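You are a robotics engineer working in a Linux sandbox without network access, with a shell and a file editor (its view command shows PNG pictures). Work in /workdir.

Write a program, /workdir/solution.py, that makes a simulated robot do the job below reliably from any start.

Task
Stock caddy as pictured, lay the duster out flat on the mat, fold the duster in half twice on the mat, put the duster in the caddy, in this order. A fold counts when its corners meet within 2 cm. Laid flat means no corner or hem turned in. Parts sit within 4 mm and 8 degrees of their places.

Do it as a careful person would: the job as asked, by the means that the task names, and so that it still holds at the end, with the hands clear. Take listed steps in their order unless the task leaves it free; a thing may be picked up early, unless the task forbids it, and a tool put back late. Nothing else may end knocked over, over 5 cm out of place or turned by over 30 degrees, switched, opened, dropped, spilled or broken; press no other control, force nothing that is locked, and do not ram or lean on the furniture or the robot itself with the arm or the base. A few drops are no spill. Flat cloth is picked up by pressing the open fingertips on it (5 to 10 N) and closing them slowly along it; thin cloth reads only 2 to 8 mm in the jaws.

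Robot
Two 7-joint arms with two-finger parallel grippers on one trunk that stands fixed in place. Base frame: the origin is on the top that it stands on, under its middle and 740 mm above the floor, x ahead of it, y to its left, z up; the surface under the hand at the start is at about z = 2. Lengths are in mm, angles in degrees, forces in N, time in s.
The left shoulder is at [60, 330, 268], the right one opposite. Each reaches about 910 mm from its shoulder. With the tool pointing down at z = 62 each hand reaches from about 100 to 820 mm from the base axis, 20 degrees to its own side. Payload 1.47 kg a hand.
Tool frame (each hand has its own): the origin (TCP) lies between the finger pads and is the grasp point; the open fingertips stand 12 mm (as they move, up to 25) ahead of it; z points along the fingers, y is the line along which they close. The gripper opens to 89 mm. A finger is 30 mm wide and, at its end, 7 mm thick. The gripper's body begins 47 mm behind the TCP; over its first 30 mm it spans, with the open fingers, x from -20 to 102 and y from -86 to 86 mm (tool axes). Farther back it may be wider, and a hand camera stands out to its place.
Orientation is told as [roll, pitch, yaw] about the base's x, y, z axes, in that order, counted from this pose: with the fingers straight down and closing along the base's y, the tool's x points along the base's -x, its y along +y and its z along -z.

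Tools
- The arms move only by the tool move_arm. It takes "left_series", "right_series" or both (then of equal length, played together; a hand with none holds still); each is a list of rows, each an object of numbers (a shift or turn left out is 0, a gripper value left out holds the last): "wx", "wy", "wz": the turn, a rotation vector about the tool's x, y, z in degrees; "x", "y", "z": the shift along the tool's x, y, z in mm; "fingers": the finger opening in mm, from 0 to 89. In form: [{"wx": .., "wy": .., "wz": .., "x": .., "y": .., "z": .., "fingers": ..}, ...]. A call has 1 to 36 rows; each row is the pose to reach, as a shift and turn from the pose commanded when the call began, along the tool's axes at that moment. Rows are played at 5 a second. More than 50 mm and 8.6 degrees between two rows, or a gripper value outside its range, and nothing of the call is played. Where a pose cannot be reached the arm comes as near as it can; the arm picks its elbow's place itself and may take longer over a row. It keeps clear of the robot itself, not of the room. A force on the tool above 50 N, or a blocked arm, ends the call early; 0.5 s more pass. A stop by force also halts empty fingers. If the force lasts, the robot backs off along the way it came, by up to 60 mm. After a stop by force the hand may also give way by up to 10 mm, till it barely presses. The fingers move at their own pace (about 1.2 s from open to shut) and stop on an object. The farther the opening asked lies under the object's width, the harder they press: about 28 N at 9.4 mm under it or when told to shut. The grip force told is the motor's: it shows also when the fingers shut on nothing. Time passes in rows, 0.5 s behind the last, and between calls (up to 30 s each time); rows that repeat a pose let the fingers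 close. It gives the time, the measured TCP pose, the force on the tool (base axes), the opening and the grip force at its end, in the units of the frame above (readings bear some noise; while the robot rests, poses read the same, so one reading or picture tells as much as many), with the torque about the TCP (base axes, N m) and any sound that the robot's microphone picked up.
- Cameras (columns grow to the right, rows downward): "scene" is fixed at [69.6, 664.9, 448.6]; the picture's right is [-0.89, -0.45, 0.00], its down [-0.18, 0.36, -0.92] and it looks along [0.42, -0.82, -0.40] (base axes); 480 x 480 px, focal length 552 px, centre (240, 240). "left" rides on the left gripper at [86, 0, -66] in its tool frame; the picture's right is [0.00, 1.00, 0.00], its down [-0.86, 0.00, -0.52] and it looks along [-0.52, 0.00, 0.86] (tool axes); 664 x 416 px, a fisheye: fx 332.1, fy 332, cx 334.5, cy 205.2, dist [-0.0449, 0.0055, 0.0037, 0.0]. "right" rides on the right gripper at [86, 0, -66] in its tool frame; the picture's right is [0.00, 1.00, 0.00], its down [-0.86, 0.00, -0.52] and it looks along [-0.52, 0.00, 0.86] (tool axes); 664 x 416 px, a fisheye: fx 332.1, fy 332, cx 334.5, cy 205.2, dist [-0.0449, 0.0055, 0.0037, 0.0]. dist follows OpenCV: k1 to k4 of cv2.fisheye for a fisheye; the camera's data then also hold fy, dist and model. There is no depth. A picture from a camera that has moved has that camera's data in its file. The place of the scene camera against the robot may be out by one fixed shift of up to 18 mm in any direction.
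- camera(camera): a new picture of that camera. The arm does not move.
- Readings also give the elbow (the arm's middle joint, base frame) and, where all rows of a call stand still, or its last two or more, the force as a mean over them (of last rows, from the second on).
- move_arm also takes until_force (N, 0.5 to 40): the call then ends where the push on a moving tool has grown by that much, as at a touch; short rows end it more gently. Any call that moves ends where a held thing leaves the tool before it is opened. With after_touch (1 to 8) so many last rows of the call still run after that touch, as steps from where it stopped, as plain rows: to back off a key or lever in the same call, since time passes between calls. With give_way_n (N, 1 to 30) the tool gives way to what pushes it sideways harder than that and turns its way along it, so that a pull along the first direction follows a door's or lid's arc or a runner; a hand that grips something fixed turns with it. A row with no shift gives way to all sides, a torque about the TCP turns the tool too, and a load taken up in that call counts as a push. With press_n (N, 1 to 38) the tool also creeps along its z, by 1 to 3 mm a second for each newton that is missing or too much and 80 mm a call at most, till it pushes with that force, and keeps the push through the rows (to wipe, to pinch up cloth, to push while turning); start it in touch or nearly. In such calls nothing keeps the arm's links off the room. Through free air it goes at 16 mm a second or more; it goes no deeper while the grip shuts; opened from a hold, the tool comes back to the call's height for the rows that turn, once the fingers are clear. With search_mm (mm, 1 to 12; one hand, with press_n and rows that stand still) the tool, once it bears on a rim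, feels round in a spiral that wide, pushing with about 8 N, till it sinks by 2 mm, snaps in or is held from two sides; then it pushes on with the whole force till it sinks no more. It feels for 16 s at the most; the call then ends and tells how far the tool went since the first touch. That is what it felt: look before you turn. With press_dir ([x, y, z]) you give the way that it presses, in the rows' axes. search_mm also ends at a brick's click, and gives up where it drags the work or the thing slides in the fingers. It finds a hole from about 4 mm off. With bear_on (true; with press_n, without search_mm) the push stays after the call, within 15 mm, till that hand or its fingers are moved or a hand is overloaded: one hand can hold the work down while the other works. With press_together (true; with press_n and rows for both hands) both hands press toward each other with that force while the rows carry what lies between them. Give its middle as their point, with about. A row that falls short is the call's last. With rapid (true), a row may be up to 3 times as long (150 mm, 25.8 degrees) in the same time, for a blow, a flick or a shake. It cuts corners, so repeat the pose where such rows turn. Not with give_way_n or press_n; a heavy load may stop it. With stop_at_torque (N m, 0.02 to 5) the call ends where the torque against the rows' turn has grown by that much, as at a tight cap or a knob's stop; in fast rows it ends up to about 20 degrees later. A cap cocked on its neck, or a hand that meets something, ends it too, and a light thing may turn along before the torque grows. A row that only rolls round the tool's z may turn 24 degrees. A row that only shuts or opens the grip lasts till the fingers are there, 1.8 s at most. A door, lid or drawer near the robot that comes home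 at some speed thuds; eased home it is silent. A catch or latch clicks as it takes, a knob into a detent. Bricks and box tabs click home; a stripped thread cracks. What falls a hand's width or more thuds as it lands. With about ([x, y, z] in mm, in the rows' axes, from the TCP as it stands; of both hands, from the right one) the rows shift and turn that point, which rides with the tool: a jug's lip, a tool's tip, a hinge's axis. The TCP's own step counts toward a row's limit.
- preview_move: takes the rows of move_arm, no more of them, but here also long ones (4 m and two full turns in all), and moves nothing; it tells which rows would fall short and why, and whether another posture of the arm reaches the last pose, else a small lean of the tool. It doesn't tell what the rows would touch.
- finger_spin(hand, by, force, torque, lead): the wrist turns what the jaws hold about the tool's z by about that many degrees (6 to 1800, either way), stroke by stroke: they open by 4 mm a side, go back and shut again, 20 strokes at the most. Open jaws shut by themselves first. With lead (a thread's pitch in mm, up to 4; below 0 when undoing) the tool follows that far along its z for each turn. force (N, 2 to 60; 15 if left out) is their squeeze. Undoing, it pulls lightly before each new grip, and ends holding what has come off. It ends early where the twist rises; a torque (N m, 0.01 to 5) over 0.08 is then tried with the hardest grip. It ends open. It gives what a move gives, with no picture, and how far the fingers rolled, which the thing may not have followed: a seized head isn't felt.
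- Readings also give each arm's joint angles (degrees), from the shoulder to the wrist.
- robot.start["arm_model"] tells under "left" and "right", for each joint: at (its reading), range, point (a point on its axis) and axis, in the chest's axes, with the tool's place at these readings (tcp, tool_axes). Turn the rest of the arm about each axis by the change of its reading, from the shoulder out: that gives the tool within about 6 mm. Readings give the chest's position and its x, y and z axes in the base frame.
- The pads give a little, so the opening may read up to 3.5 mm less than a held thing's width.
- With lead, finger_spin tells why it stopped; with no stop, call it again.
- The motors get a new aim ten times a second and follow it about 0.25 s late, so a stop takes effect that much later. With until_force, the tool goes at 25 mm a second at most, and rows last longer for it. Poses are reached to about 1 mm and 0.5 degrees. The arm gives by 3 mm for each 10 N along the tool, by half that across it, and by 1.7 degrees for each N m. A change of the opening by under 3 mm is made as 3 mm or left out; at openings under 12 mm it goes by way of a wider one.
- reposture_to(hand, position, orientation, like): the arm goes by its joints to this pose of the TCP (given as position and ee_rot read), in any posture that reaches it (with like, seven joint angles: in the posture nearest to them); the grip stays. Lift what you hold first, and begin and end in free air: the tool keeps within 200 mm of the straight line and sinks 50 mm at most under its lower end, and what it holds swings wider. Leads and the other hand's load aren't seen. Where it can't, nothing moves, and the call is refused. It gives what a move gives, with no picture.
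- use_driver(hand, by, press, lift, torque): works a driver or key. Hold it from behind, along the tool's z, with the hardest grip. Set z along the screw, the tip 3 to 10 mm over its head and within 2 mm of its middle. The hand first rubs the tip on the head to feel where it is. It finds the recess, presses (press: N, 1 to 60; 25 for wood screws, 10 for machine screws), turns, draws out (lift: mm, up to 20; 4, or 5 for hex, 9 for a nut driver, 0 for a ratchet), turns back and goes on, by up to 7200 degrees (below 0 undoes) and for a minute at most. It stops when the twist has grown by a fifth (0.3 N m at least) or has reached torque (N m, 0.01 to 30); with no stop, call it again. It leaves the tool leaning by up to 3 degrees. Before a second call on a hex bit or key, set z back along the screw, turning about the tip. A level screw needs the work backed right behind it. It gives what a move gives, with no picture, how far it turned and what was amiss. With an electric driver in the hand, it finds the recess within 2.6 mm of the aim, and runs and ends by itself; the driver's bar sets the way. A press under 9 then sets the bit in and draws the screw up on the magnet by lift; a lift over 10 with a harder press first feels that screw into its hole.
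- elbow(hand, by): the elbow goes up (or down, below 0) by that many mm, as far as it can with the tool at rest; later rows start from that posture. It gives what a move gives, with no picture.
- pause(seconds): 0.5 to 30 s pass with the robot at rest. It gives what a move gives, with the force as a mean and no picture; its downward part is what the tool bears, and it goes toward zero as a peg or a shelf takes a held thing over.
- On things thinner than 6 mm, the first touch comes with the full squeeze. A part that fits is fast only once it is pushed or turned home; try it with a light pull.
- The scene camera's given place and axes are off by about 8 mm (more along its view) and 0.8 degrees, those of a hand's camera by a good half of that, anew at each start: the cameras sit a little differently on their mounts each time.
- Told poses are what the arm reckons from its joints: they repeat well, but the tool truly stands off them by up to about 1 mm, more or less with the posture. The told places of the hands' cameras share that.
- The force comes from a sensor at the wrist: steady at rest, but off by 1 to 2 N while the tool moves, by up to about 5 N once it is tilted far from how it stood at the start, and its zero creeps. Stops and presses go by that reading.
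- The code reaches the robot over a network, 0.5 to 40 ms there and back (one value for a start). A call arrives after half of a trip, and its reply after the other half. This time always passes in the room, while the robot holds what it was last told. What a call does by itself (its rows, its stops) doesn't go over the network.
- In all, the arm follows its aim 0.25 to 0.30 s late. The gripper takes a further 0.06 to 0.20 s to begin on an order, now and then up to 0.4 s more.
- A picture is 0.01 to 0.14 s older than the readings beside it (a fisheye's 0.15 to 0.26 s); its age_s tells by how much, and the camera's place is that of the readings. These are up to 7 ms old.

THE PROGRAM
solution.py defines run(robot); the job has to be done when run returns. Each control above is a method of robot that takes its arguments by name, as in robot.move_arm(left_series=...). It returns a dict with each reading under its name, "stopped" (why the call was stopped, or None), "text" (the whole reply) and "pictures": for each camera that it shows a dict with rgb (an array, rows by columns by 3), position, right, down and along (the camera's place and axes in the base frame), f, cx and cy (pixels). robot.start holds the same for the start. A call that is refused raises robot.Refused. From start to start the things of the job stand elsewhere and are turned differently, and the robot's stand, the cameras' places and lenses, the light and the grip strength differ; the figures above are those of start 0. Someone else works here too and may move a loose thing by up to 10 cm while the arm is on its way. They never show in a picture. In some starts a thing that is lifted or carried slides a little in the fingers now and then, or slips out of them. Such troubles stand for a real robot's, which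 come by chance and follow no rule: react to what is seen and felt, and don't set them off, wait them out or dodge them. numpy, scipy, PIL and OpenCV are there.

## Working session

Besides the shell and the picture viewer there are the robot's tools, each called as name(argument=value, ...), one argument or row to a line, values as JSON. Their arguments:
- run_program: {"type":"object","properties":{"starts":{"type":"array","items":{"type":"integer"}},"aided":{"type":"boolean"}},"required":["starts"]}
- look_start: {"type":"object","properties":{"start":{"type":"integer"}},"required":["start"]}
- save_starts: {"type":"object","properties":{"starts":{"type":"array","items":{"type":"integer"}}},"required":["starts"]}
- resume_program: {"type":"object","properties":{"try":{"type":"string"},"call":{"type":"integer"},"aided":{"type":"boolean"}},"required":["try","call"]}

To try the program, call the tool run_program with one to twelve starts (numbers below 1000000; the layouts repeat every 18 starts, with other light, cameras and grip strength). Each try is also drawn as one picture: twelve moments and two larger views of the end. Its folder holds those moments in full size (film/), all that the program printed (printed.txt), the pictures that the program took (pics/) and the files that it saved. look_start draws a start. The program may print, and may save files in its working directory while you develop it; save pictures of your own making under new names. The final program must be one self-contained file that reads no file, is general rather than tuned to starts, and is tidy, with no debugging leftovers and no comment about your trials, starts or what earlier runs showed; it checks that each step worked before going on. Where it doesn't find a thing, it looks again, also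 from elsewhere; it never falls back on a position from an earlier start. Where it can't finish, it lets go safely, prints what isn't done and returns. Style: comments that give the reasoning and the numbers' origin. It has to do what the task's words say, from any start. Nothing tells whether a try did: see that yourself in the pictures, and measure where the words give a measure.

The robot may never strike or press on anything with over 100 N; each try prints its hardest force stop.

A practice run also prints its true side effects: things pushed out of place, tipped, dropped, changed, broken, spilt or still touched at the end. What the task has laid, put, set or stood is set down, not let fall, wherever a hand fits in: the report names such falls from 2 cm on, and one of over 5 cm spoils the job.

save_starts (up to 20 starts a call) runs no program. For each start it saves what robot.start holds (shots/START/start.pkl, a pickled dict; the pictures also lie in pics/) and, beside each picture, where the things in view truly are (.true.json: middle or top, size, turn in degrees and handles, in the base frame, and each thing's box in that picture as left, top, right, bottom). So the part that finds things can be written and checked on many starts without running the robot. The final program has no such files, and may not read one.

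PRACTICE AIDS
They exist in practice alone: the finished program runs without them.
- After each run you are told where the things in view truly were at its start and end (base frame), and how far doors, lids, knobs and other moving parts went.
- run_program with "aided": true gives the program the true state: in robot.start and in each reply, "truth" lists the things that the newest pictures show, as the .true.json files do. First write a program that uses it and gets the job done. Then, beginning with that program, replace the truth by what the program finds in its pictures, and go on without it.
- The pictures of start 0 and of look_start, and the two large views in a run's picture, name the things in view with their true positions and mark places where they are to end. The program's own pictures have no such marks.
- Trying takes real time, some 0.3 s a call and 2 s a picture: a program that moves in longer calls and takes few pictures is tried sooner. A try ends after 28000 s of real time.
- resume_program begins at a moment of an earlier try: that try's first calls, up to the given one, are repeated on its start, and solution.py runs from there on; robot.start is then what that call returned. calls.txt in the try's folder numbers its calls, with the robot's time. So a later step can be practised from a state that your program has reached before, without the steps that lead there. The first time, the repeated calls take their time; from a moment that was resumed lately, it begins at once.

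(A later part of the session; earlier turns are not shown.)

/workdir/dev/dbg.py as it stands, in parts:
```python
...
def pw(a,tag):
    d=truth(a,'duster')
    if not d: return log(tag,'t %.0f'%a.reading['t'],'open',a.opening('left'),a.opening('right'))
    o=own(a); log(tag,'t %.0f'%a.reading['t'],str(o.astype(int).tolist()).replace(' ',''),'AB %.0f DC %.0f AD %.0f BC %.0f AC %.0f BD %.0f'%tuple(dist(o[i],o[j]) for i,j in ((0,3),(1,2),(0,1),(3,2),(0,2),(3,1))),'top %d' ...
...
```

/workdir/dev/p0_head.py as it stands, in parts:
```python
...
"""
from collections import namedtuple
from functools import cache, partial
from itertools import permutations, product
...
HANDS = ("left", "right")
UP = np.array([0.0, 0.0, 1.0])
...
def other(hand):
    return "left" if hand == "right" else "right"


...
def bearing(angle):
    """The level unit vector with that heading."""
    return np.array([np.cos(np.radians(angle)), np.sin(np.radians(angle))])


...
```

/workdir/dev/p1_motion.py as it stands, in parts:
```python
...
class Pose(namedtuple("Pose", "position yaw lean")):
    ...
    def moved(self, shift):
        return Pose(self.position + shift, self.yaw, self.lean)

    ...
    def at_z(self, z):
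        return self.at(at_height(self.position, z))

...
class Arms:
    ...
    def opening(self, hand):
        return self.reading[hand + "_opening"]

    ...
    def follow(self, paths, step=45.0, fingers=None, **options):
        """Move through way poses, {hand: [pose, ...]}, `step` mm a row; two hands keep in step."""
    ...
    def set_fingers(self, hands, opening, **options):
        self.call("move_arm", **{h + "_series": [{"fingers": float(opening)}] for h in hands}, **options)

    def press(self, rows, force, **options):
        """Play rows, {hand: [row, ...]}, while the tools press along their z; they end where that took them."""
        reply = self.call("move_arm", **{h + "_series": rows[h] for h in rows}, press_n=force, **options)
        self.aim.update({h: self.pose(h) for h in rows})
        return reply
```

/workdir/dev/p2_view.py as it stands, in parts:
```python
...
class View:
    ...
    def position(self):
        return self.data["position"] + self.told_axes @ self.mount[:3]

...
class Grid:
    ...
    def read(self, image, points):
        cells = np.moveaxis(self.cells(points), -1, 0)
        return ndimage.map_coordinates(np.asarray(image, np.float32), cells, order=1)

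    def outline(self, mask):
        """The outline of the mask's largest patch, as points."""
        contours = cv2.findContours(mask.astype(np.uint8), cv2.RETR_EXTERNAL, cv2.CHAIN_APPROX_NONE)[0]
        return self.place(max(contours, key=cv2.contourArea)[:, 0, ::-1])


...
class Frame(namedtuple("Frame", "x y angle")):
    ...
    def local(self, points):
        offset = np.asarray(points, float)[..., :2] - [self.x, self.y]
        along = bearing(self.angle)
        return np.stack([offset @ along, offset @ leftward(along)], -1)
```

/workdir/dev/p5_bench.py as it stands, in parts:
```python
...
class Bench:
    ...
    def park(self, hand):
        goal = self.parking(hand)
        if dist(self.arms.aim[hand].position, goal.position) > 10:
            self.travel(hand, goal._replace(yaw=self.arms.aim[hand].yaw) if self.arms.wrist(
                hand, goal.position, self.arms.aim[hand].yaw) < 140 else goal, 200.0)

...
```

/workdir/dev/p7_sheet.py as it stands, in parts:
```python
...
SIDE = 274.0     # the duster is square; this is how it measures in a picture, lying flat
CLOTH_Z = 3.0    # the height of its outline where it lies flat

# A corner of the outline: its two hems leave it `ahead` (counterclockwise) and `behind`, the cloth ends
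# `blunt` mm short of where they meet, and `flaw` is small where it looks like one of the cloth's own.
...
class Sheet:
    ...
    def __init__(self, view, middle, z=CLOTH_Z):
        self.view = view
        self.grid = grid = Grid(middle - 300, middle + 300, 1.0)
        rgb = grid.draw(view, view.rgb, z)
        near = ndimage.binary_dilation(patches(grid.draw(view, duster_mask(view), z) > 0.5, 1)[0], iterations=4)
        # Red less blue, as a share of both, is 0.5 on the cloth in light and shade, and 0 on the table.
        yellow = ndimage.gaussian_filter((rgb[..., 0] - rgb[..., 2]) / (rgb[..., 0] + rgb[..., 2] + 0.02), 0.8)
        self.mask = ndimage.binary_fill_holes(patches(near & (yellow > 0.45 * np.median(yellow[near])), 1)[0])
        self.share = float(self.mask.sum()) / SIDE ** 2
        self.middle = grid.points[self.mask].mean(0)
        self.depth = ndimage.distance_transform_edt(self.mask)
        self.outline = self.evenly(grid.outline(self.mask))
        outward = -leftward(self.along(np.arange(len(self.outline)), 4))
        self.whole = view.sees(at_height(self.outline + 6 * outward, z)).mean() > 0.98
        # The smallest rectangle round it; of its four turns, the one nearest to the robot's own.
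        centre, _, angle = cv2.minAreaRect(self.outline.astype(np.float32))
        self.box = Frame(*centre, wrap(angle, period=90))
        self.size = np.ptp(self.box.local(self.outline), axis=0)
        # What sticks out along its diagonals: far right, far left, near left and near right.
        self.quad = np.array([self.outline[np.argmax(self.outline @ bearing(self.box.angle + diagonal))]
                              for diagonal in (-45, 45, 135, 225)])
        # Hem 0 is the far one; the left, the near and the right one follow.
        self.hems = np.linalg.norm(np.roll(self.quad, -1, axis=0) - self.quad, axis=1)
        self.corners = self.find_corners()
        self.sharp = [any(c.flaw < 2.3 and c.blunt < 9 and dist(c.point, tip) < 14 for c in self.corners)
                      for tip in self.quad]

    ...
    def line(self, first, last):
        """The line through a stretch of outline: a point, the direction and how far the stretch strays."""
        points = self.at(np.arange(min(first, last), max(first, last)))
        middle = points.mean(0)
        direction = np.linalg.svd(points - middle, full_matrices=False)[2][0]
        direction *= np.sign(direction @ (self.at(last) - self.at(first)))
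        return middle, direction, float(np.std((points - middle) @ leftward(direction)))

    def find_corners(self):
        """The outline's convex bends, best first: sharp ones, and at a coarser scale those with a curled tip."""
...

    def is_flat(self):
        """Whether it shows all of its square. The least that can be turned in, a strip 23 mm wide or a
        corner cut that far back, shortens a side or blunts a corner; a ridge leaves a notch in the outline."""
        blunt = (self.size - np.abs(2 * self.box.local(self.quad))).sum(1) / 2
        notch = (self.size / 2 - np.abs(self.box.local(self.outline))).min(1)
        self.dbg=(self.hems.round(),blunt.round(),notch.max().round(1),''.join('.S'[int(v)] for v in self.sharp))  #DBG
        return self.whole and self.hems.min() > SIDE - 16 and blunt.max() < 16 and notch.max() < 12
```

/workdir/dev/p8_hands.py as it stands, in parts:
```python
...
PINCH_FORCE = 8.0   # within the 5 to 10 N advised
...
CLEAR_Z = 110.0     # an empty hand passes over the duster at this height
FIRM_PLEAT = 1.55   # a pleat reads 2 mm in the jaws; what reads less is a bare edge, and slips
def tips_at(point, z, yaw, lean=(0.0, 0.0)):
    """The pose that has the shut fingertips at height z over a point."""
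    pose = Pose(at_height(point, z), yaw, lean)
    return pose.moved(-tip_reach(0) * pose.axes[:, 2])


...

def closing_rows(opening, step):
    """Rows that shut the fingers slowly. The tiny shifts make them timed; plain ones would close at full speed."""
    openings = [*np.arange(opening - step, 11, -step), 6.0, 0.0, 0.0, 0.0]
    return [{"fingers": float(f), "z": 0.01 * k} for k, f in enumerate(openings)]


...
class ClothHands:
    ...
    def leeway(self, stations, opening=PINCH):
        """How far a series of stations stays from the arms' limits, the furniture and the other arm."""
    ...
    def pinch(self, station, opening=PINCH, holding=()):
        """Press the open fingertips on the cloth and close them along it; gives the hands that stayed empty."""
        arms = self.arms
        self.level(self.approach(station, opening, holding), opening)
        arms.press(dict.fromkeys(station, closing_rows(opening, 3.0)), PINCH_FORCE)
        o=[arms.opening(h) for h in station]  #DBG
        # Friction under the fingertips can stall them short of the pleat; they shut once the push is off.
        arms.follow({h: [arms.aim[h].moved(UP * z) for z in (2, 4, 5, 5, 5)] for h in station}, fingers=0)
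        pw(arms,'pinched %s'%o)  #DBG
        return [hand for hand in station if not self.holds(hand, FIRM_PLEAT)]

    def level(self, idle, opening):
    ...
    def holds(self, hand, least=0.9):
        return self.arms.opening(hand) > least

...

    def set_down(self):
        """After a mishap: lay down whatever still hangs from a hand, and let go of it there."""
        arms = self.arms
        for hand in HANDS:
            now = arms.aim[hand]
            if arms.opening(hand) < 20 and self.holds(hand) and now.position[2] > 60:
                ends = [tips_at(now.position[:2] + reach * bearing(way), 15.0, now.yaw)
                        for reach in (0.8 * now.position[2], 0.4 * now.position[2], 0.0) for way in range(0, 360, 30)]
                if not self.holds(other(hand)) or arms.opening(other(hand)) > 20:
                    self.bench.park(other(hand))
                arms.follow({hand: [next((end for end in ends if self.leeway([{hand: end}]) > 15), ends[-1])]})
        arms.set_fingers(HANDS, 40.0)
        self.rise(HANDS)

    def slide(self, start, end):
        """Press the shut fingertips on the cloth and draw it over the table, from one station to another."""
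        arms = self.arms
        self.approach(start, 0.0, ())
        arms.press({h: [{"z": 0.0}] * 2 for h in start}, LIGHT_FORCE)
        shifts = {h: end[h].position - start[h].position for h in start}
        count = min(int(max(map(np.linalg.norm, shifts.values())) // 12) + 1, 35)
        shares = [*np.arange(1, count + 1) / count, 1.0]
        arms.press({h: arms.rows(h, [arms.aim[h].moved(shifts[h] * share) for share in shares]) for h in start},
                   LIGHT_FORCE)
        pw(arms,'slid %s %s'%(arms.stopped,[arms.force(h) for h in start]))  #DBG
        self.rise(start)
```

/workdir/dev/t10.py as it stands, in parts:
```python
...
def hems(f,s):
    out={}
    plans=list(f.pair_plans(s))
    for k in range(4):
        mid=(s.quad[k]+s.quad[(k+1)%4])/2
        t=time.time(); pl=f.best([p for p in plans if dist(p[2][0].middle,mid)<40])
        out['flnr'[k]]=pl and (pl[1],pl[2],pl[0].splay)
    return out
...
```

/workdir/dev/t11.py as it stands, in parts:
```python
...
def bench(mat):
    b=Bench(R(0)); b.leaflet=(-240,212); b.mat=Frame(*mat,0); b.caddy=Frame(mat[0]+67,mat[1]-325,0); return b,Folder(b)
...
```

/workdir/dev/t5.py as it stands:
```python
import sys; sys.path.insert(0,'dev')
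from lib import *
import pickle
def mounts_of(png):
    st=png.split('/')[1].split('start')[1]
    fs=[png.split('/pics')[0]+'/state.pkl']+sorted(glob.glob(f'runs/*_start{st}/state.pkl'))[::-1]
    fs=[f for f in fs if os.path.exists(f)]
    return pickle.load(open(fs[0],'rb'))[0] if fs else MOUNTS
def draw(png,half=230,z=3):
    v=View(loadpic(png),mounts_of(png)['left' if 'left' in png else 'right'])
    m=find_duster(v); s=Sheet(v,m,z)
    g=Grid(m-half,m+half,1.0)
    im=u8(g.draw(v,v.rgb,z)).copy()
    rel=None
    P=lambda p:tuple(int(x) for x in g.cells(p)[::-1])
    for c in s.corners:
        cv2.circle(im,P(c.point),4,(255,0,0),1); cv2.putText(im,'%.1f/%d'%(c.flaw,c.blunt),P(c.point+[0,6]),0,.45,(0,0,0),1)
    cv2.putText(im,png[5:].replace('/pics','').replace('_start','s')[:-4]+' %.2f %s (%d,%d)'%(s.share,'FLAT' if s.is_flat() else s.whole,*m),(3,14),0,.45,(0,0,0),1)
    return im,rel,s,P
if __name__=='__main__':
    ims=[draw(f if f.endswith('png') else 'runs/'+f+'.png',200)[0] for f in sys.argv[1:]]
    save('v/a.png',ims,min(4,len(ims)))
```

```bash
cd /workdir/dev && cat p4_items.py && cat t10.py && cat f2.py cs.py
```

```text
# ---------------------------------------------------------------------------------------------
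# Finding the five items
# ---------------------------------------------------------------------------------------------

# Ranges of hue, saturation and value after white balance. The lower bounds of saturation lie
# about halfway between a colour and what it is seen against, so that patches keep their size.
COLOURS = {
    "blue": ((198, 226), (0.46, 1.0), (0.2, 9.0)),
    "green": ((85, 150), (0.2, 1.0), (0.15, 9.0)),
    "red": ((345, 375), (0.42, 1.0), (0.15, 9.0)),
    "tan": ((27, 47), (0.24, 0.52), (0.35, 9.0)),
    "purple": ((242, 295), (0.22, 1.0), (0.15, 9.0)),
    "black": ((0, 360), (0.0, 0.3), (0.0, 0.33)),
}

# Each item is a solid of revolution: its parts from the foot up as (colour, outline), an outline
# being (height, radius) pairs measured in side views. The first coloured part is looked for first.
# The fingertips go down to `grip`: above the caddy's top when the item is home, and under 70 mm
# below the item's top, where the gripper's body begins.
Item = namedtuple("Item", "name hole width height grip parts")
ITEMS = (  # in the leaflet's order; being tallest first, none stands in the way of the gripper's body
    Item("screen spray", 0, 32.0, 116.0, 52.0, (
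        (None, ((0, 16), (27, 16))), ("blue", ((27, 16), (74, 16))),
        (None, ((74, 16), (79, 16), (90, 9))), ("blue", ((90, 10), (116, 10))))),
    Item("swab tube", 1, 25.0, 90.0, 48.0, (
        ("green", ((0, 12), (76, 12))), (None, ((76, 12.5), (90, 12.5))))),
    Item("air blower", 2, 42.0, 108.0, 40.5, (
        ("red", ((0, 15), (5, 19), (13, 21), (38, 21), (52, 17), (65, 8))),
        ("black", ((65, 6.5), (73, 6.5))), ("black", ((73, 3.6), (108, 2))))),
    Item("keyboard brush", 3, 22.0, 96.0, 33.0, (
        ("black", ((0, 11), (56, 11))), (None, ((56, 10.5), (68, 9.5))),
        ("tan", ((68, 9), (86, 12), (96, 8))))),
    Item("putty pot", 4, 28.0, 60.0, 32.0, (
        ("purple", ((0, 14), (47, 14))), ("black", ((47, 14.5), (60, 14.5))))),
)

Sighting = namedtuple("Sighting", "foot axis score")


class ItemFit:
    """Compares an item's model, drawn as a view would show it, with the view's colours."""

    ZOOM = 3  # the model is drawn finer than the picture, to be placed within a pixel

    def __init__(self, view, item):
        self.view, self.item = view, item
        self.colours = sorted({colour for colour, _ in item.parts if colour})
        self.masks = [cv2.GaussianBlur(view.colour(*COLOURS[c]).astype(np.float32), (0, 0), 0.7)
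                      for c in self.colours]

    def outlines(self, foot, axis):
        """The parts' colours and outlines in the picture, the farthest part first."""
        across = unit(np.cross(axis, UP if abs(axis[2]) < 0.7 else [1.0, 0.0, 0.0]))
        ring = np.array([bearing(a) for a in range(0, 360, 15)]) @ [across, np.cross(axis, across)]
        eye = (self.view.position - foot) @ axis
        parts = sorted(self.item.parts, key=lambda part: -abs(np.mean(part[1], 0)[0] - eye))
        return [(colour, self.view.project(np.vstack([foot + z * axis + r * ring for z, r in outline])))
                for colour, outline in parts]

    def window(self, foot, axis, margin):
        """Cut out the picture round a pose of the model; false if little of it is in view."""
        pixels = np.vstack([outline for _, outline in self.outlines(foot, axis)])
        margin = margin * self.view.data["f"] / dist(self.view.position, foot)
        self.low = np.maximum(pixels.min(0) - margin, 0).astype(int)
        high = np.minimum(pixels.max(0) + margin, self.view.val.shape[::-1]).astype(int)
        if (high - self.low).min() < 4:
            return False
        cut = np.s_[self.low[1]:high[1], self.low[0]:high[0]]
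        self.known, *self.seen = (cv2.resize(image[cut].astype(np.float32), None, fx=self.ZOOM, fy=self.ZOOM)
                                  for image in (self.view.usable, *self.masks))
        return self.view.sees(foot + np.linspace(0, self.item.height, 8)[:, None] * axis).mean() > 0.6

    def score(self, foot, axis):
        """The overlap of model and picture, as intersection over union, averaged over the colours."""
        drawn = np.zeros(self.known.shape, np.uint8)
        for colour, outline in self.outlines(foot, axis):
            corners = cv2.convexHull((((outline - self.low + 0.5) * self.ZOOM - 0.5) * 16).astype(np.int32))
            cv2.fillConvexPoly(drawn, corners, self.colours.index(colour) + 1 if colour else 0, shift=4)
        overlaps = []
        for k, seen in enumerate(self.seen):
            model = drawn == k + 1
            both = seen[model].sum()
            overlaps.append(both / (self.known[model].sum() + seen.sum() - both + 1.0))
        return float(np.mean(overlaps)) - (0.1 * self.not_white(foot, axis) if axis[2] < 0.5 else 0.0)

    def not_white(self, foot, axis):
        """The share of the white parts that show a colour. On the mat this tells a lying tube's top from its foot."""
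        heights = [np.mean(outline, 0)[0] for colour, outline in self.item.parts if colour is None]
        return float(np.mean(self.view.sample(self.view.sat, foot + np.outer(heights, axis)) > 0.22)) if heights else 0.0

    def refine(self, pose_of, start, steps):
        """The best pose near `start`; pose_of turns the parameters into foot and axis."""
        best, steps = np.array(start, float), np.array(steps, float)
        for margin, scale in ((14.0, 1.0), (5.0, 0.25)):
            if not self.window(*pose_of(best), margin):
                return Sighting(*pose_of(best), 0.0)
            simplex = best + np.vstack([np.zeros(len(best)), np.diag(steps * scale)])
            fit = minimize(lambda p: -self.score(*pose_of(p)), best, method="Nelder-Mead",
                           options={"initial_simplex": simplex, "xatol": 0.4 * scale, "fatol": 1.0, "maxfev": 70})
            best = fit.x
        return Sighting(*pose_of(best), -fit.fun)

    def key_patches(self):
        """The patches of the item's telling colour: their pixels, and the height of such a part."""
        colour = next(colour for colour, _ in self.item.parts if colour not in (None, "black"))
        heights = [z for c, outline in self.item.parts if c == colour for z, _ in outline]
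        mask = cv2.dilate((self.masks[self.colours.index(colour)] > 0.5).astype(np.uint8), np.ones((3, 3)))
        for patch in patches(mask, 40)[:8]:
            yield np.argwhere(patch)[:, ::-1], np.mean(heights)

    def standing(self, allowed, floor):
        """The best upright pose, among the places that `allowed` accepts."""
        guesses = []
        for pixels, height in self.key_patches():
            for z in (height - 25, height, height + 25):
                foot = at_height(self.view.on_level(pixels.mean(0), z), 0.0)
                if allowed(foot) and self.window(foot, UP, 14.0):
                    guesses.append((self.score(foot, UP), foot))
        guesses.sort(key=lambda guess: -guess[0])
        return best_of(self.refine(lambda p, z=floor(foot): (at_height(p, z), UP), foot[:2], (6, 6))
                       for score, foot in guesses[:3] if score > 0.1)

    def lying(self, allowed, floor):
        """The best pose on its side, as after a fall."""
        guesses = []
        for pixels, height in self.key_patches():
            middle = self.view.on_level(pixels.mean(0), self.item.width / 2)

            def pose_of(p, height=height, z=floor(middle) + self.item.width / 2):
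                axis = at_height(bearing(p[2]), 0.0)
                return at_height(p, z) - height * axis, axis

            for start in ([*middle, angle] for angle in range(0, 360, 30)):
                if allowed(middle) and self.window(*pose_of(start), 14.0):
                    guesses.append((self.score(*pose_of(start)), pose_of, start))
        guesses.sort(key=lambda guess: -guess[0])
        return best_of(self.refine(pose_of, start, (6, 6, 15)) for score, pose_of, start in guesses[:3] if score > 0.15)

    def held(self, tool):
        """The best pose in the jaws, where it can slide along the pads and turn about the line between them.

        It has to fit clearly better than the pose in which the item was taken, or that one is given.
        """
        def pose_of(p):
            axis = turn(p[2] * tool.axes[:, 1]) @ -tool.axes[:, 2]
            return tool.position + p[0] * tool.axes[:, 0] - (grasp_height(self.item) + p[1]) * axis, axis

        self.window(*pose_of((0, 15, 0)), 40.0)
        starts = sorted(product((0,), (0, 12, 24, 36), (-24, -12, 0, 12, 24)), key=lambda p: -self.score(*pose_of(p)))
        moved = best_of(self.refine(pose_of, start, (3, 6, 6)) for start in starts[:3])
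        as_taken = self.refine(lambda p: pose_of((p[0], 0, 0)), (0,), (2,))
        self.dbg=(moved,as_taken)  #DBG
        return moved if moved.score > as_taken.score + 0.1 else Sighting(*pose_of((0, 0, 0)), as_taken.score)


def grasp_height(item):
    """The TCP's height over the foot of an item that is taken standing."""
    return item.grip + tip_reach(item.width)


def best_of(sightings):
    return max(sightings, key=lambda sighting: sighting.score, default=Sighting(None, None, 0.0))


def find_item(views, item, allowed, floor):
    """The best sighting in these views. From one side a standing item can pass for a lying one
    farther off, so lying has to fit clearly better."""
    fits = [ItemFit(view, item) for view in views]
    upright = best_of(fit.standing(allowed, floor) for fit in fits)
    fallen = best_of(fit.lying(allowed, floor) for fit in fits if upright.score < 0.7)
    return fallen if fallen.score > max(upright.score, 0.4) + 0.12 else upright


# feasibility of all cloth plans for each place of the mat
import sys; sys.path.insert(0,'dev')
from t5 import *
import time
class R:
    def __init__(s,st): s.start=pickle.load(open(f'shots/{st}/start.pkl','rb'))
class Fake(Sheet):
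    def __init__(s,c,ang=0,size=(274,274)):
        s.box=Frame(*c,ang); s.size=np.array(size,float); s.middle=np.array(c,float); s.share=0.98
        s.quad=s.box.world(np.array([(1,-1),(1,1),(-1,1),(-1,-1)])*s.size/2); s.outline=Sheet.evenly(np.vstack([np.linspace(s.quad[k],s.quad[(k+1)%4],200) for k in range(4)]))
        s.grid=Grid(s.middle-300,s.middle+300,1.); s.mask=(np.abs(s.box.local(s.grid.points))<s.size/2).all(-1); s.depth=ndimage.distance_transform_edt(s.mask)
        s.corners=s.find_corners(); s.sharp=[True]*4
def D(st): return {h[0]:(*p.position.astype(int).tolist(),int(p.yaw),int(np.linalg.norm(p.lean))) for h,p in st.items()}
def hems(f,s):
    out={}
    plans=list(f.pair_plans(s))
    for k in range(4):
        mid=(s.quad[k]+s.quad[(k+1)%4])/2
        t=time.time(); pl=f.best([p for p in plans if dist(p[2][0].middle,mid)<40])
        out['flnr'[k]]=pl and (pl[1],pl[2],pl[0].splay)
    return out
if __name__=='__main__':
  for mat in ((347,-150),(347,-250),(297,-200),(297,-250),(247,-200)):
    b=Bench(R(0)); b.leaflet=(-240,212); b.mat=Frame(*mat,0); b.caddy=Frame(mat[0]+67,mat[1]-325,0); f=Folder(b); print('MAT',mat)
    if 'lay' in sys.argv:
      for way,course in ((1,0),(-1,180),(1,-90),(-1,-90)):
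        out=[]
        for tw in twist_choices():
            t=time.time(); pl=f.best(f.lay_plans(Pair(HANG_AT,course+90*way,238.,0,tw),course))
            out.append(pl and (*pl.args[0].middle.astype(int).tolist(),pl.args[0].splay,*pl.args[1:],'%.1fs'%(time.time()-t)))
        print(' lay',way,course,*out)
        ok=[o for o in out[2:]+out[:2] if o]
        if not ok: continue
        c=np.array(ok[0][:2])-95*bearing(course); s=Fake(c)
        print('   stretch',[(pl:=f.best(f.stretch_plans(s,w),0.)) and (pl.args[0],pl.args[3]) for w in range(4)],'next',hems(f,s))
        if course==-90:
            for k in range(4):
                t=time.time(); st=f.best(f.draw_plans(s),0.)
                print('   draw %.1fs'%(time.time()-t),c.round(),st and (D(st[0]),D(st[1])))
                if not st: break
                c=c+middle_of(st[1])-middle_of(st[0]); s=Fake(c)
                if f.on_mat(s.outline): break
    if 'fold' in sys.argv:
      s=Fake(f.place()); print(' stretch',[bool(f.best(f.stretch_plans(s,w),0.)) for w in range(4)],'next',hems(f,s))
      def fold(plans,layers):
          t=time.time(); pl=f.best(plans,46.)
          if not pl: print(' fold',layers,None); return None
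          st=pl(); print(' fold',layers,pl.args,D(st[0]),D(st[2]),D(st[-1]),'%.0f %.1fs'%(f.leeway(st,46.),time.time()-t)); return pl.args
      f.fold=fold
      A=f.fold_once(s)
      if not A: continue
      A=f.fold_again(Fake(b.mat.world(A[4]),0,(274,137)))
      if not A: continue
      pl=f.best(f.stow_plans(Fake(b.mat.world(A[4]),0,(137,137)),bearing(A[2]-90*A[3])),46.); print(' stow',pl and (pl.args,D(pl()[0]),D(pl()[3]),D(pl()[-1]),'%.0f'%f.leeway(pl(),46.)))
# the second folds in logs
import sys,re
for r in sys.argv[1:]:
    L=[re.sub(r'^\[ *\d+\] ','',l) for l in open(f'runs/{r}/log.txt',errors='ignore').read().split('\n')]
    for i,l in enumerate(L):
        if l.startswith('FOLD') and ', 90, ' in l[:50]:
            print('==',r[4:],l[5:8],re.sub(r'[ \']','',l[l.find('[{'):l.find('}, {')]))
            j=i-1
            while not L[j].startswith('LOOK'): j-=1
            for m in [L[j]]+L[i+1:]:
                if m.startswith(('LOOK','pinched','hung3')):
                    print('  ',m.split(' t ')[0].replace(' ','')[-10:],re.search(r'\[\[.*\]\]',m)[0],m.split('open')[1] if not m.startswith('LOOK') else '')
                    if m.startswith('LOOK') and m is not L[j]: break
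# one-line-per-action summary of the cloth part of logs
import sys,re,os
for r in sys.argv[1:]:
    L=open(f'runs/{r}/log.txt',errors='ignore').read(); L=L[L.find('STOCKED'):].split('\n'); out=[]; print('==',r)
    for i,l in enumerate(L):
        l=re.sub(r'^\[ *\d+\] ','',l)
        if l.startswith('LOOK'):
            m=re.search(r'LOOK ([\d.]+) t (\d+)',l); out.append('=%s@%s'%(m[1][1:] if m[1][0]=='0' else m[1],m[2]))
            d=re.search(r'AB (\d+) DC (\d+) AD (\d+) BC (\d+) AC (\d+) BD (\d+)',l)
            if d and i+2<len(L) and 'PACK' in L[i+2]: out[-1]+='{%s}'%','.join(x for x in d.groups() if int(x)<90)
        elif l.startswith('PAIR'): out.append('P'+re.search(r'course (-?\d+)',l)[1].replace('-90','m').replace('180','n').replace('0','f')+':'+'/'.join(x.replace(' ','') for x in re.findall(r"'([A-D\d ]*)'\)",l)))
        elif l.startswith('pinched'): out.append(re.search(r'\[.*?\]',l)[0].replace(' ',''))
        elif l.startswith('STRETCH'): out.append('S'+l[8]+('-' if 'None' in l else ''))
        elif l.startswith(('TRAIL','DRAW','FOLD','STOW','REDO','DONE','CRASH')): out.append(l.split()[0]+('-' if 'None' in l[:12] else ''))
        elif l.startswith('TROUBLE'): out.append('!'+l[8:38])
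        elif l.startswith('  PACK'): out.append(l[6:].replace(' ','').replace('.]',']').replace('.',',',1))
    print(' '.join(out))
```

```bash
cd /workdir && ls runs | tail -14 && grep -n "see \|plan \|TROUBLE\|CRASH" runs/059_start11/log.txt | head -30; echo; grep -n "see \|plan \|TROUBLE\|CRASH" runs/059_start13/log.txt | head -30; grep -h "LOOK 0.2[4-9]" runs/059_*/log.txt | cut -c1-220 | head -20
```

```text
057_start4
058_start4
059_start1
059_start10
059_start11
059_start12
059_start13
059_start2
059_start3
059_start5
059_start6
059_start7
059_start8
059_start9
4:[  40]   see swab tube 0.88 [ 0.3 -4.7] 
5:[  40]   see keyboard brush 0.85 [ 1.2 -5.2] 
6:[  40]   see putty pot 0.81 [-1.7 -3.2] 
7:[  40] plan screen spray right -240 room 24 False
8:[  54] plan screen spray right -240 room 27 True
14:[  89] plan screen spray right -240 room 74 False
15:[  95]   see swab tube 0.86 [-4.5 -9.2] LYING
16:[  95]   see air blower 0.59 [ 6.1 33.5] LYING
17:[  95] plan screen spray right -240 room 91 True
22:[ 125] plan swab tube left 257 room 13 False
23:[ 132]   see keyboard brush 0.81 [ 2.6 -2.4] 
24:[ 132] plan swab tube left 260 room 23 True
28:[ 159] plan swab tube right -240 room 75 False
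29:[ 170]   see air blower 0.59 [ 5.4 33.6] LYING
30:[ 170] plan swab tube right -240 room 81 True
35:[ 207] plan air blower right -100 room 43 False
36:[ 217]   see air blower 0.72 [-0.7 -3.3] 
37:[ 217]   see keyboard brush 0.46 [ 239.9 -124.2] 
38:[ 217] plan air blower right -100 room 44 False
39:[ 222]   see air blower 0.72 [-0.6 -3. ] 
40:[ 222] plan air blower right -100 room 44 True
45:[ 260] plan putty pot left 250 room 26 False
46:[ 269]   see keyboard brush 0.33 [ 274.7 -130.5] 
47:[ 269]   see putty pot 0.48 [ 1.2 -1.4] 
48:[ 269] plan putty pot left 250 room 26 True
52:[ 296] plan putty pot right -240 room 110 False
53:[ 308] plan putty pot right -240 room 111 True
62:[ 351] CRASH Traceback (most recent call last):

4:[  35] plan screen spray right -240 room 15 False
5:[  48] plan screen spray right -240 room 15 True
7:[  58] TROUBLE the right hand did not arrive: stopped in row 6 (right hand): the held thing left the tool; the commanded pose is now the measured one
8:[  63]   see keyboard brush 0.35 [-701.5    8.3] 
9:[  63] plan screen spray right -240 room 15 False
10:[  69] plan screen spray right -240 room 15 True
16:[ 100] plan swab tube right -240 room 51 False
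17:[ 107] plan swab tube right -240 room 50 True
22:[ 142] plan air blower right -240 room 27 False
23:[ 150]   see keyboard brush 0.80 [0.8 2.7] 
24:[ 150] plan air blower right -240 room 28 True
29:[ 187] plan keyboard brush left 240 room 29 False
30:[ 195] plan keyboard brush left 240 room 30 True
34:[ 219] plan keyboard brush right -240 room 76 False
35:[ 229] plan keyboard brush right -240 room 77 True
40:[ 260] plan putty pot right -160 room 16 False
41:[ 268]   see putty pot 0.34 [-1.   0.4] 
42:[ 275] plan putty pot right -160 room 16 False
43:[ 282]   see putty pot 0.33 [-0.8  0.1] 
44:[ 289] plan putty pot right -160 room 16 False
45:[ 296]   see putty pot 0.34 [-1.1  0.4] 
46:[ 304] plan putty pot right -160 room 16 False
47:[ 310]   see putty pot 0.34 [-0.9  0.3] 
48:[ 317] plan putty pot right -160 room 16 False
49:[ 324]   see putty pot 0.34 [-0.9  0.2] 
50:[ 331] plan putty pot right -160 room 15 False
51:[ 337]   see putty pot 0.35 [-1.   0.1] 
52:[ 337] TROUBLE the putty pot is not where it seems to be
53:[ 344] plan putty pot right -160 room 16 False
54:[ 350]   see putty pot 0.34 [-1.1  0.6] 
[ 304] LOOK 0.26 t 229 [[336,105,1],[279,57,5],[128,122,2],[194,207,10]] AB 175 DC 164 AD 75 BC 108 AC 209 BD 172 top 52 0.27 open 88.8 46.0
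[1960] LOOK 0.25 t 730 [[334,-266,5],[333,-260,8],[334,-266,9],[343,-268,5]] AB 9 DC 6 AD 7 BC 10 AC 4 BD 13 top 20 0.27 open 88.8 22.1
[2238] LOOK 0.24 t 788 [[226,-514,7],[240,-507,13],[221,-525,8],[237,-518,5]] AB 12 DC 27 AD 17 BC 18 AC 12 BD 14 top 37 0.25 open 88.8 88.8
[ 419] LOOK 0.25 t 290 [[346,208,1],[307,142,22],[138,115,1],[195,248,1]] AB 156 DC 172 AD 79 BC 145 AC 228 BD 156 top 50 0.26 open 46.1 88.8
[2401] LOOK 0.26 t 789 [[341,-175,2],[339,-180,10],[325,-171,2],[333,-174,4]] AB 8 DC 18 AD 10 BC 9 AC 16 BD 10 top 23 0.26 open 88.8 21.6
[2665] LOOK 0.26 t 852 [[220,-417,5],[210,-437,10],[223,-409,7],[221,-412,6]] AB 5 DC 31 AD 23 BC 4 AC 9 BD 28 top 28 0.27 open 88.8 88.8
[3685] LOOK 0.27 t 1297 [[337,-250,4],[338,-248,2],[311,-226,2],[347,-244,2]] AB 12 DC 35 AD 3 BC 40 AC 35 BD 10 top 22 0.27 open 88.9 22.1
[3690] LOOK 0.27 t 1301 [[337,-250,4],[338,-248,2],[311,-226,2],[347,-244,2]] AB 12 DC 35 AD 3 BC 40 AC 35 BD 10 top 22 0.27 open 88.9 22.1
[3785] LOOK 0.28 t 1334 [[541,6,12],[373,92,1],[391,125,1],[460,1,1]] AB 82 DC 38 AD 189 BC 142 AC 192 BD 126 top 64 0.29 open 88.4 22.1
[6123] LOOK 0.26 t 2481 [[313,-224,2],[363,-242,17],[335,-250,21],[337,-240,8]] AB 29 DC 29 AD 55 BC 17 AC 39 BD 28 top 27 0.27 open 88.9 22.1
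[6129] LOOK 0.27 t 2484 [[313,-224,2],[363,-242,17],[335,-250,21],[337,-240,8]] AB 29 DC 29 AD 55 BC 17 AC 39 BD 28 top 27 0.27 open 88.9 22.1
[6248] LOOK 0.29 t 2521 [[384,168,1],[490,3,4],[487,9,3],[403,134,13]] AB 41 DC 7 AD 196 BC 151 AC 189 BD 158 top 35 0.31 open 88.9 22.1
[6730] LOOK 0.26 t 2649 [[435,125,7],[480,76,22],[514,171,41],[554,138,1]] AB 120 DC 103 AD 68 BC 65 AC 98 BD 99 top 52 0.27 open 88.9 40.0
[6844] LOOK 0.28 t 2683 [[366,82,7],[395,33,13],[494,147,7],[480,106,9]] AB 117 DC 151 AD 57 BC 43 AC 144 BD 112 top 31 0.29 open 88.9 40.0
[8332] LOOK 0.27 t 3184 [[332,-224,7],[334,-229,8],[351,-261,2],[344,-236,9]] AB 17 DC 37 AD 5 BC 27 AC 42 BD 12 top 20 0.28 open 88.9 21.6
[8338] LOOK 0.27 t 3187 [[332,-224,7],[334,-229,8],[351,-261,2],[344,-236,9]] AB 17 DC 37 AD 5 BC 27 AC 42 BD 12 top 20 0.28 open 88.9 21.6
[9841] LOOK 0.26 t 3698 [[339,-258,8],[334,-249,5],[310,-234,8],[347,-248,2]] AB 14 DC 28 AD 11 BC 40 AC 38 BD 13 top 24 0.27 open 88.9 22.1
[9846] LOOK 0.27 t 3702 [[339,-258,8],[334,-249,5],[310,-234,8],[347,-248,2]] AB 14 DC 28 AD 11 BC 40 AC 38 BD 13 top 24 0.27 open 88.9 22.1
[10259] LOOK 0.29 t 3829 [[294,-53,1],[311,105,1],[297,230,2],[298,-34,1]] AB 19 DC 126 AD 159 BC 264 AC 283 BD 140 top 34 0.31 open 88.9 39.5
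[1252] LOOK 0.27 t 762 [[606,99,11],[533,78,1],[333,63,1],[368,139,2]] AB 242 DC 201 AD 77 BC 84 AC 276 BD 176 top 49 0.29 open 88.8 46.4
```

```bash
cd /workdir/dev && mkdir -p bak59 && cp p[0-9]_*.py q[0-9]_*.py dbg.py bak59/ && python3 - <<'EOF'
import re
def sub(fn, old, new, count=1):
    s=open(fn).read()
    assert old in s, (fn, old[:60])
    open(fn,'w').write(s.replace(old,new,count))

# ---- p7
sub('p7_sheet.py','''CLOTH_Z = 3.0    # the height of its outline where it lies flat
''','''CLOTH_Z = 3.0    # the height of its outline where it lies flat
STRIP = 13.85    # it kinks in straight strips this wide, twenty to a side
''')
sub('p7_sheet.py','''        self.corners = self.find_corners()
''','''        # How far each of these falls short of the rectangle's corner, along both sides together.
        self.blunt = (self.size - np.abs(2 * self.box.local(self.quad))).sum(1) / 2
        self.corners = self.find_corners()
''')
s=open('p7_sheet.py').read()
i=s.index('    def is_flat(self):')
s=s[:i]+'''    def is_flat(self):
        """Whether it shows all of its square. The least that can be turned in, one strip or a corner cut that
        far back, shortens a side or blunts a corner; a ridge leaves a notch in the outline."""
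        notch = (self.size / 2 - np.abs(self.box.local(self.outline))).min(1)
        self.dbg=(self.hems.round(),self.blunt.round(),notch.max().round(1),''.join('.S'[int(v)] for v in self.sharp))  #DBG
        square = self.hems.min() > SIDE - 16 and self.blunt.max() < 16 and notch.max() < 12
        return self.whole and square and all(self.sharp)


'''
open('p7_sheet.py','w').write(s)

# ---- p8
sub('p8_hands.py','''def closing_rows(opening, step):
    """Rows that shut the fingers slowly. The tiny shifts make them timed; plain ones would close at full speed."""
    openings = [*np.arange(opening - step, 11, -step), 6.0, 0.0, 0.0, 0.0]
    return [{"fingers": float(f), "z": 0.01 * k} for k, f in enumerate(openings)]
''','''def closing(opening):
    """The openings, 3 mm apart, by which fingertips on the cloth gather a whole number of strips from each side.

    Gathering more would raise the next strip on one side only, and the pleat would be off its line.
    """
    end = opening % (2 * STRIP)
    if end < 12:
        return [*np.arange(opening - 3, 11, -3), 6.0, 0.0, 0.0, 0.0]
    return [*np.linspace(opening, end, int(opening - end) // 3 + 1)[1:], end, end, end]


def finger_rows(opening, openings, still=0):
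    """Rows for the fingers to slide on the cloth. With `still` (1 or -1) the finger on that side of the tool's y
    stays where it is. The tiny shifts along z make the rows timed; plain ones would go at full speed."""
    return [{"fingers": float(f), "y": still * float(opening - f) / 2, "z": 0.01 * k} for k, f in enumerate(openings)]
''')
sub('p8_hands.py','''        arms.press(dict.fromkeys(station, closing_rows(opening, 3.0)), PINCH_FORCE)
        o=[arms.opening(h) for h in station]  #DBG
        # Friction under the fingertips can stall them short of the pleat; they shut once the push is off.
        arms.follow({h: [arms.aim[h].moved(UP * z) for z in (2, 4, 5, 5, 5)] for h in station}, fingers=0)
        pw(arms,'pinched %s'%o)  #DBG
        return [hand for hand in station if not self.holds(hand, FIRM_PLEAT)]
''','''        arms.press(dict.fromkeys(station, finger_rows(opening, closing(opening))), PINCH_FORCE)
        self.shut(station)
        return [hand for hand in station if not self.holds(hand, FIRM_PLEAT)]

    def shut(self, hands):
        """Take the push off the fingertips, so that they drag no more cloth along, and shut them on the pleat."""
        arms = self.arms
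        o=[arms.opening(h) for h in hands]  #DBG
        arms.follow({h: [arms.aim[h].moved(UP * 2)] for h in hands})
        arms.follow({h: [arms.aim[h].moved(UP * z) for z in (0, 0, 0, 2, 3)] for h in hands}, fingers=0)
        pw(arms,'pinched %s from %s'%([arms.opening(h) for h in hands],o))  #DBG
''')
s=open('p8_hands.py').read()
i=s.index('    def set_down(self):'); j=s.index('    def slide(self')
s=s[:i]+'''    def set_down(self):
        """After a mishap: lay down whatever still hangs from a hand, and let go of it there."""
        arms = self.arms
        for hand in sorted(HANDS, key=lambda h: arms.opening(h) < 20 and self.holds(h)):
            now = arms.aim[hand]
            if arms.opening(hand) < 20 and self.holds(hand) and now.position[2] > 60:
                ends = [tips_at(now.position[:2] + reach * bearing(way), 15.0, now.yaw)
                        for reach in (0.8 * now.position[2], 0.4 * now.position[2], 0.0) for way in range(0, 360, 30)]
                if arms.opening(other(hand)) > 20:
                    with suppress(Trouble):
                        self.bench.park(other(hand))
                arms.follow({hand: [next((end for end in ends if self.leeway([{hand: end}]) > 15), ends[-1])]})
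            arms.set_fingers([hand], 40.0)
            arms.follow({hand: [arms.aim[hand].at_z(max(CLEAR_Z, arms.aim[hand].position[2]))]})

'''+s[j:]
open('p8_hands.py','w').write(s)
sub('p0_head.py','from collections import namedtuple\n','from collections import Counter, namedtuple\nfrom contextlib import suppress\n')
EOF
grep -n "TROUBLE\|CRASH" -A12 ../runs/059_start8/log.txt | tail -32 | cut -c1-260
```

```text
98:[1763] TROUBLE the duster slipped out
99:[1771] CRASH ddle, folded=sheet is not None and sheet.share < 0.7)
100-  File "solution.py", line 1981, in lay_flat
101-    self.set_down()
102-    ~~~~~~~~~~~~~^^
103-  File "solution.py", line 1616, in set_down
104-    self.bench.park(other(hand))
105-    ~~~~~~~~~~~~~~~^^^^^^^^^^^^^
106-  File "solution.py", line 907, in park
107-    self.travel(hand, goal._replace(yaw=self.arms.aim[hand].yaw) if self.arms.wrist(
108-    ~~~~~~~~~~~^^^^^^^^^^^^^^^^^^^^^^^^^^^^^^^^^^^^^^^^^^^^^^^^^^^^^^^^^^^^^^^^^^^^^
109-        hand, goal.position, self.arms.aim[hand].yaw) < 140 else goal, 200.0)
110-        ^^^^^^^^^^^^^^^^^^^^^^^^^^^^^^^^^^^^^^^^^^^^^^^^^^^^^^^^^^^^^^^^^^^^^
111-  File "solution.py", line 892, in travel
```

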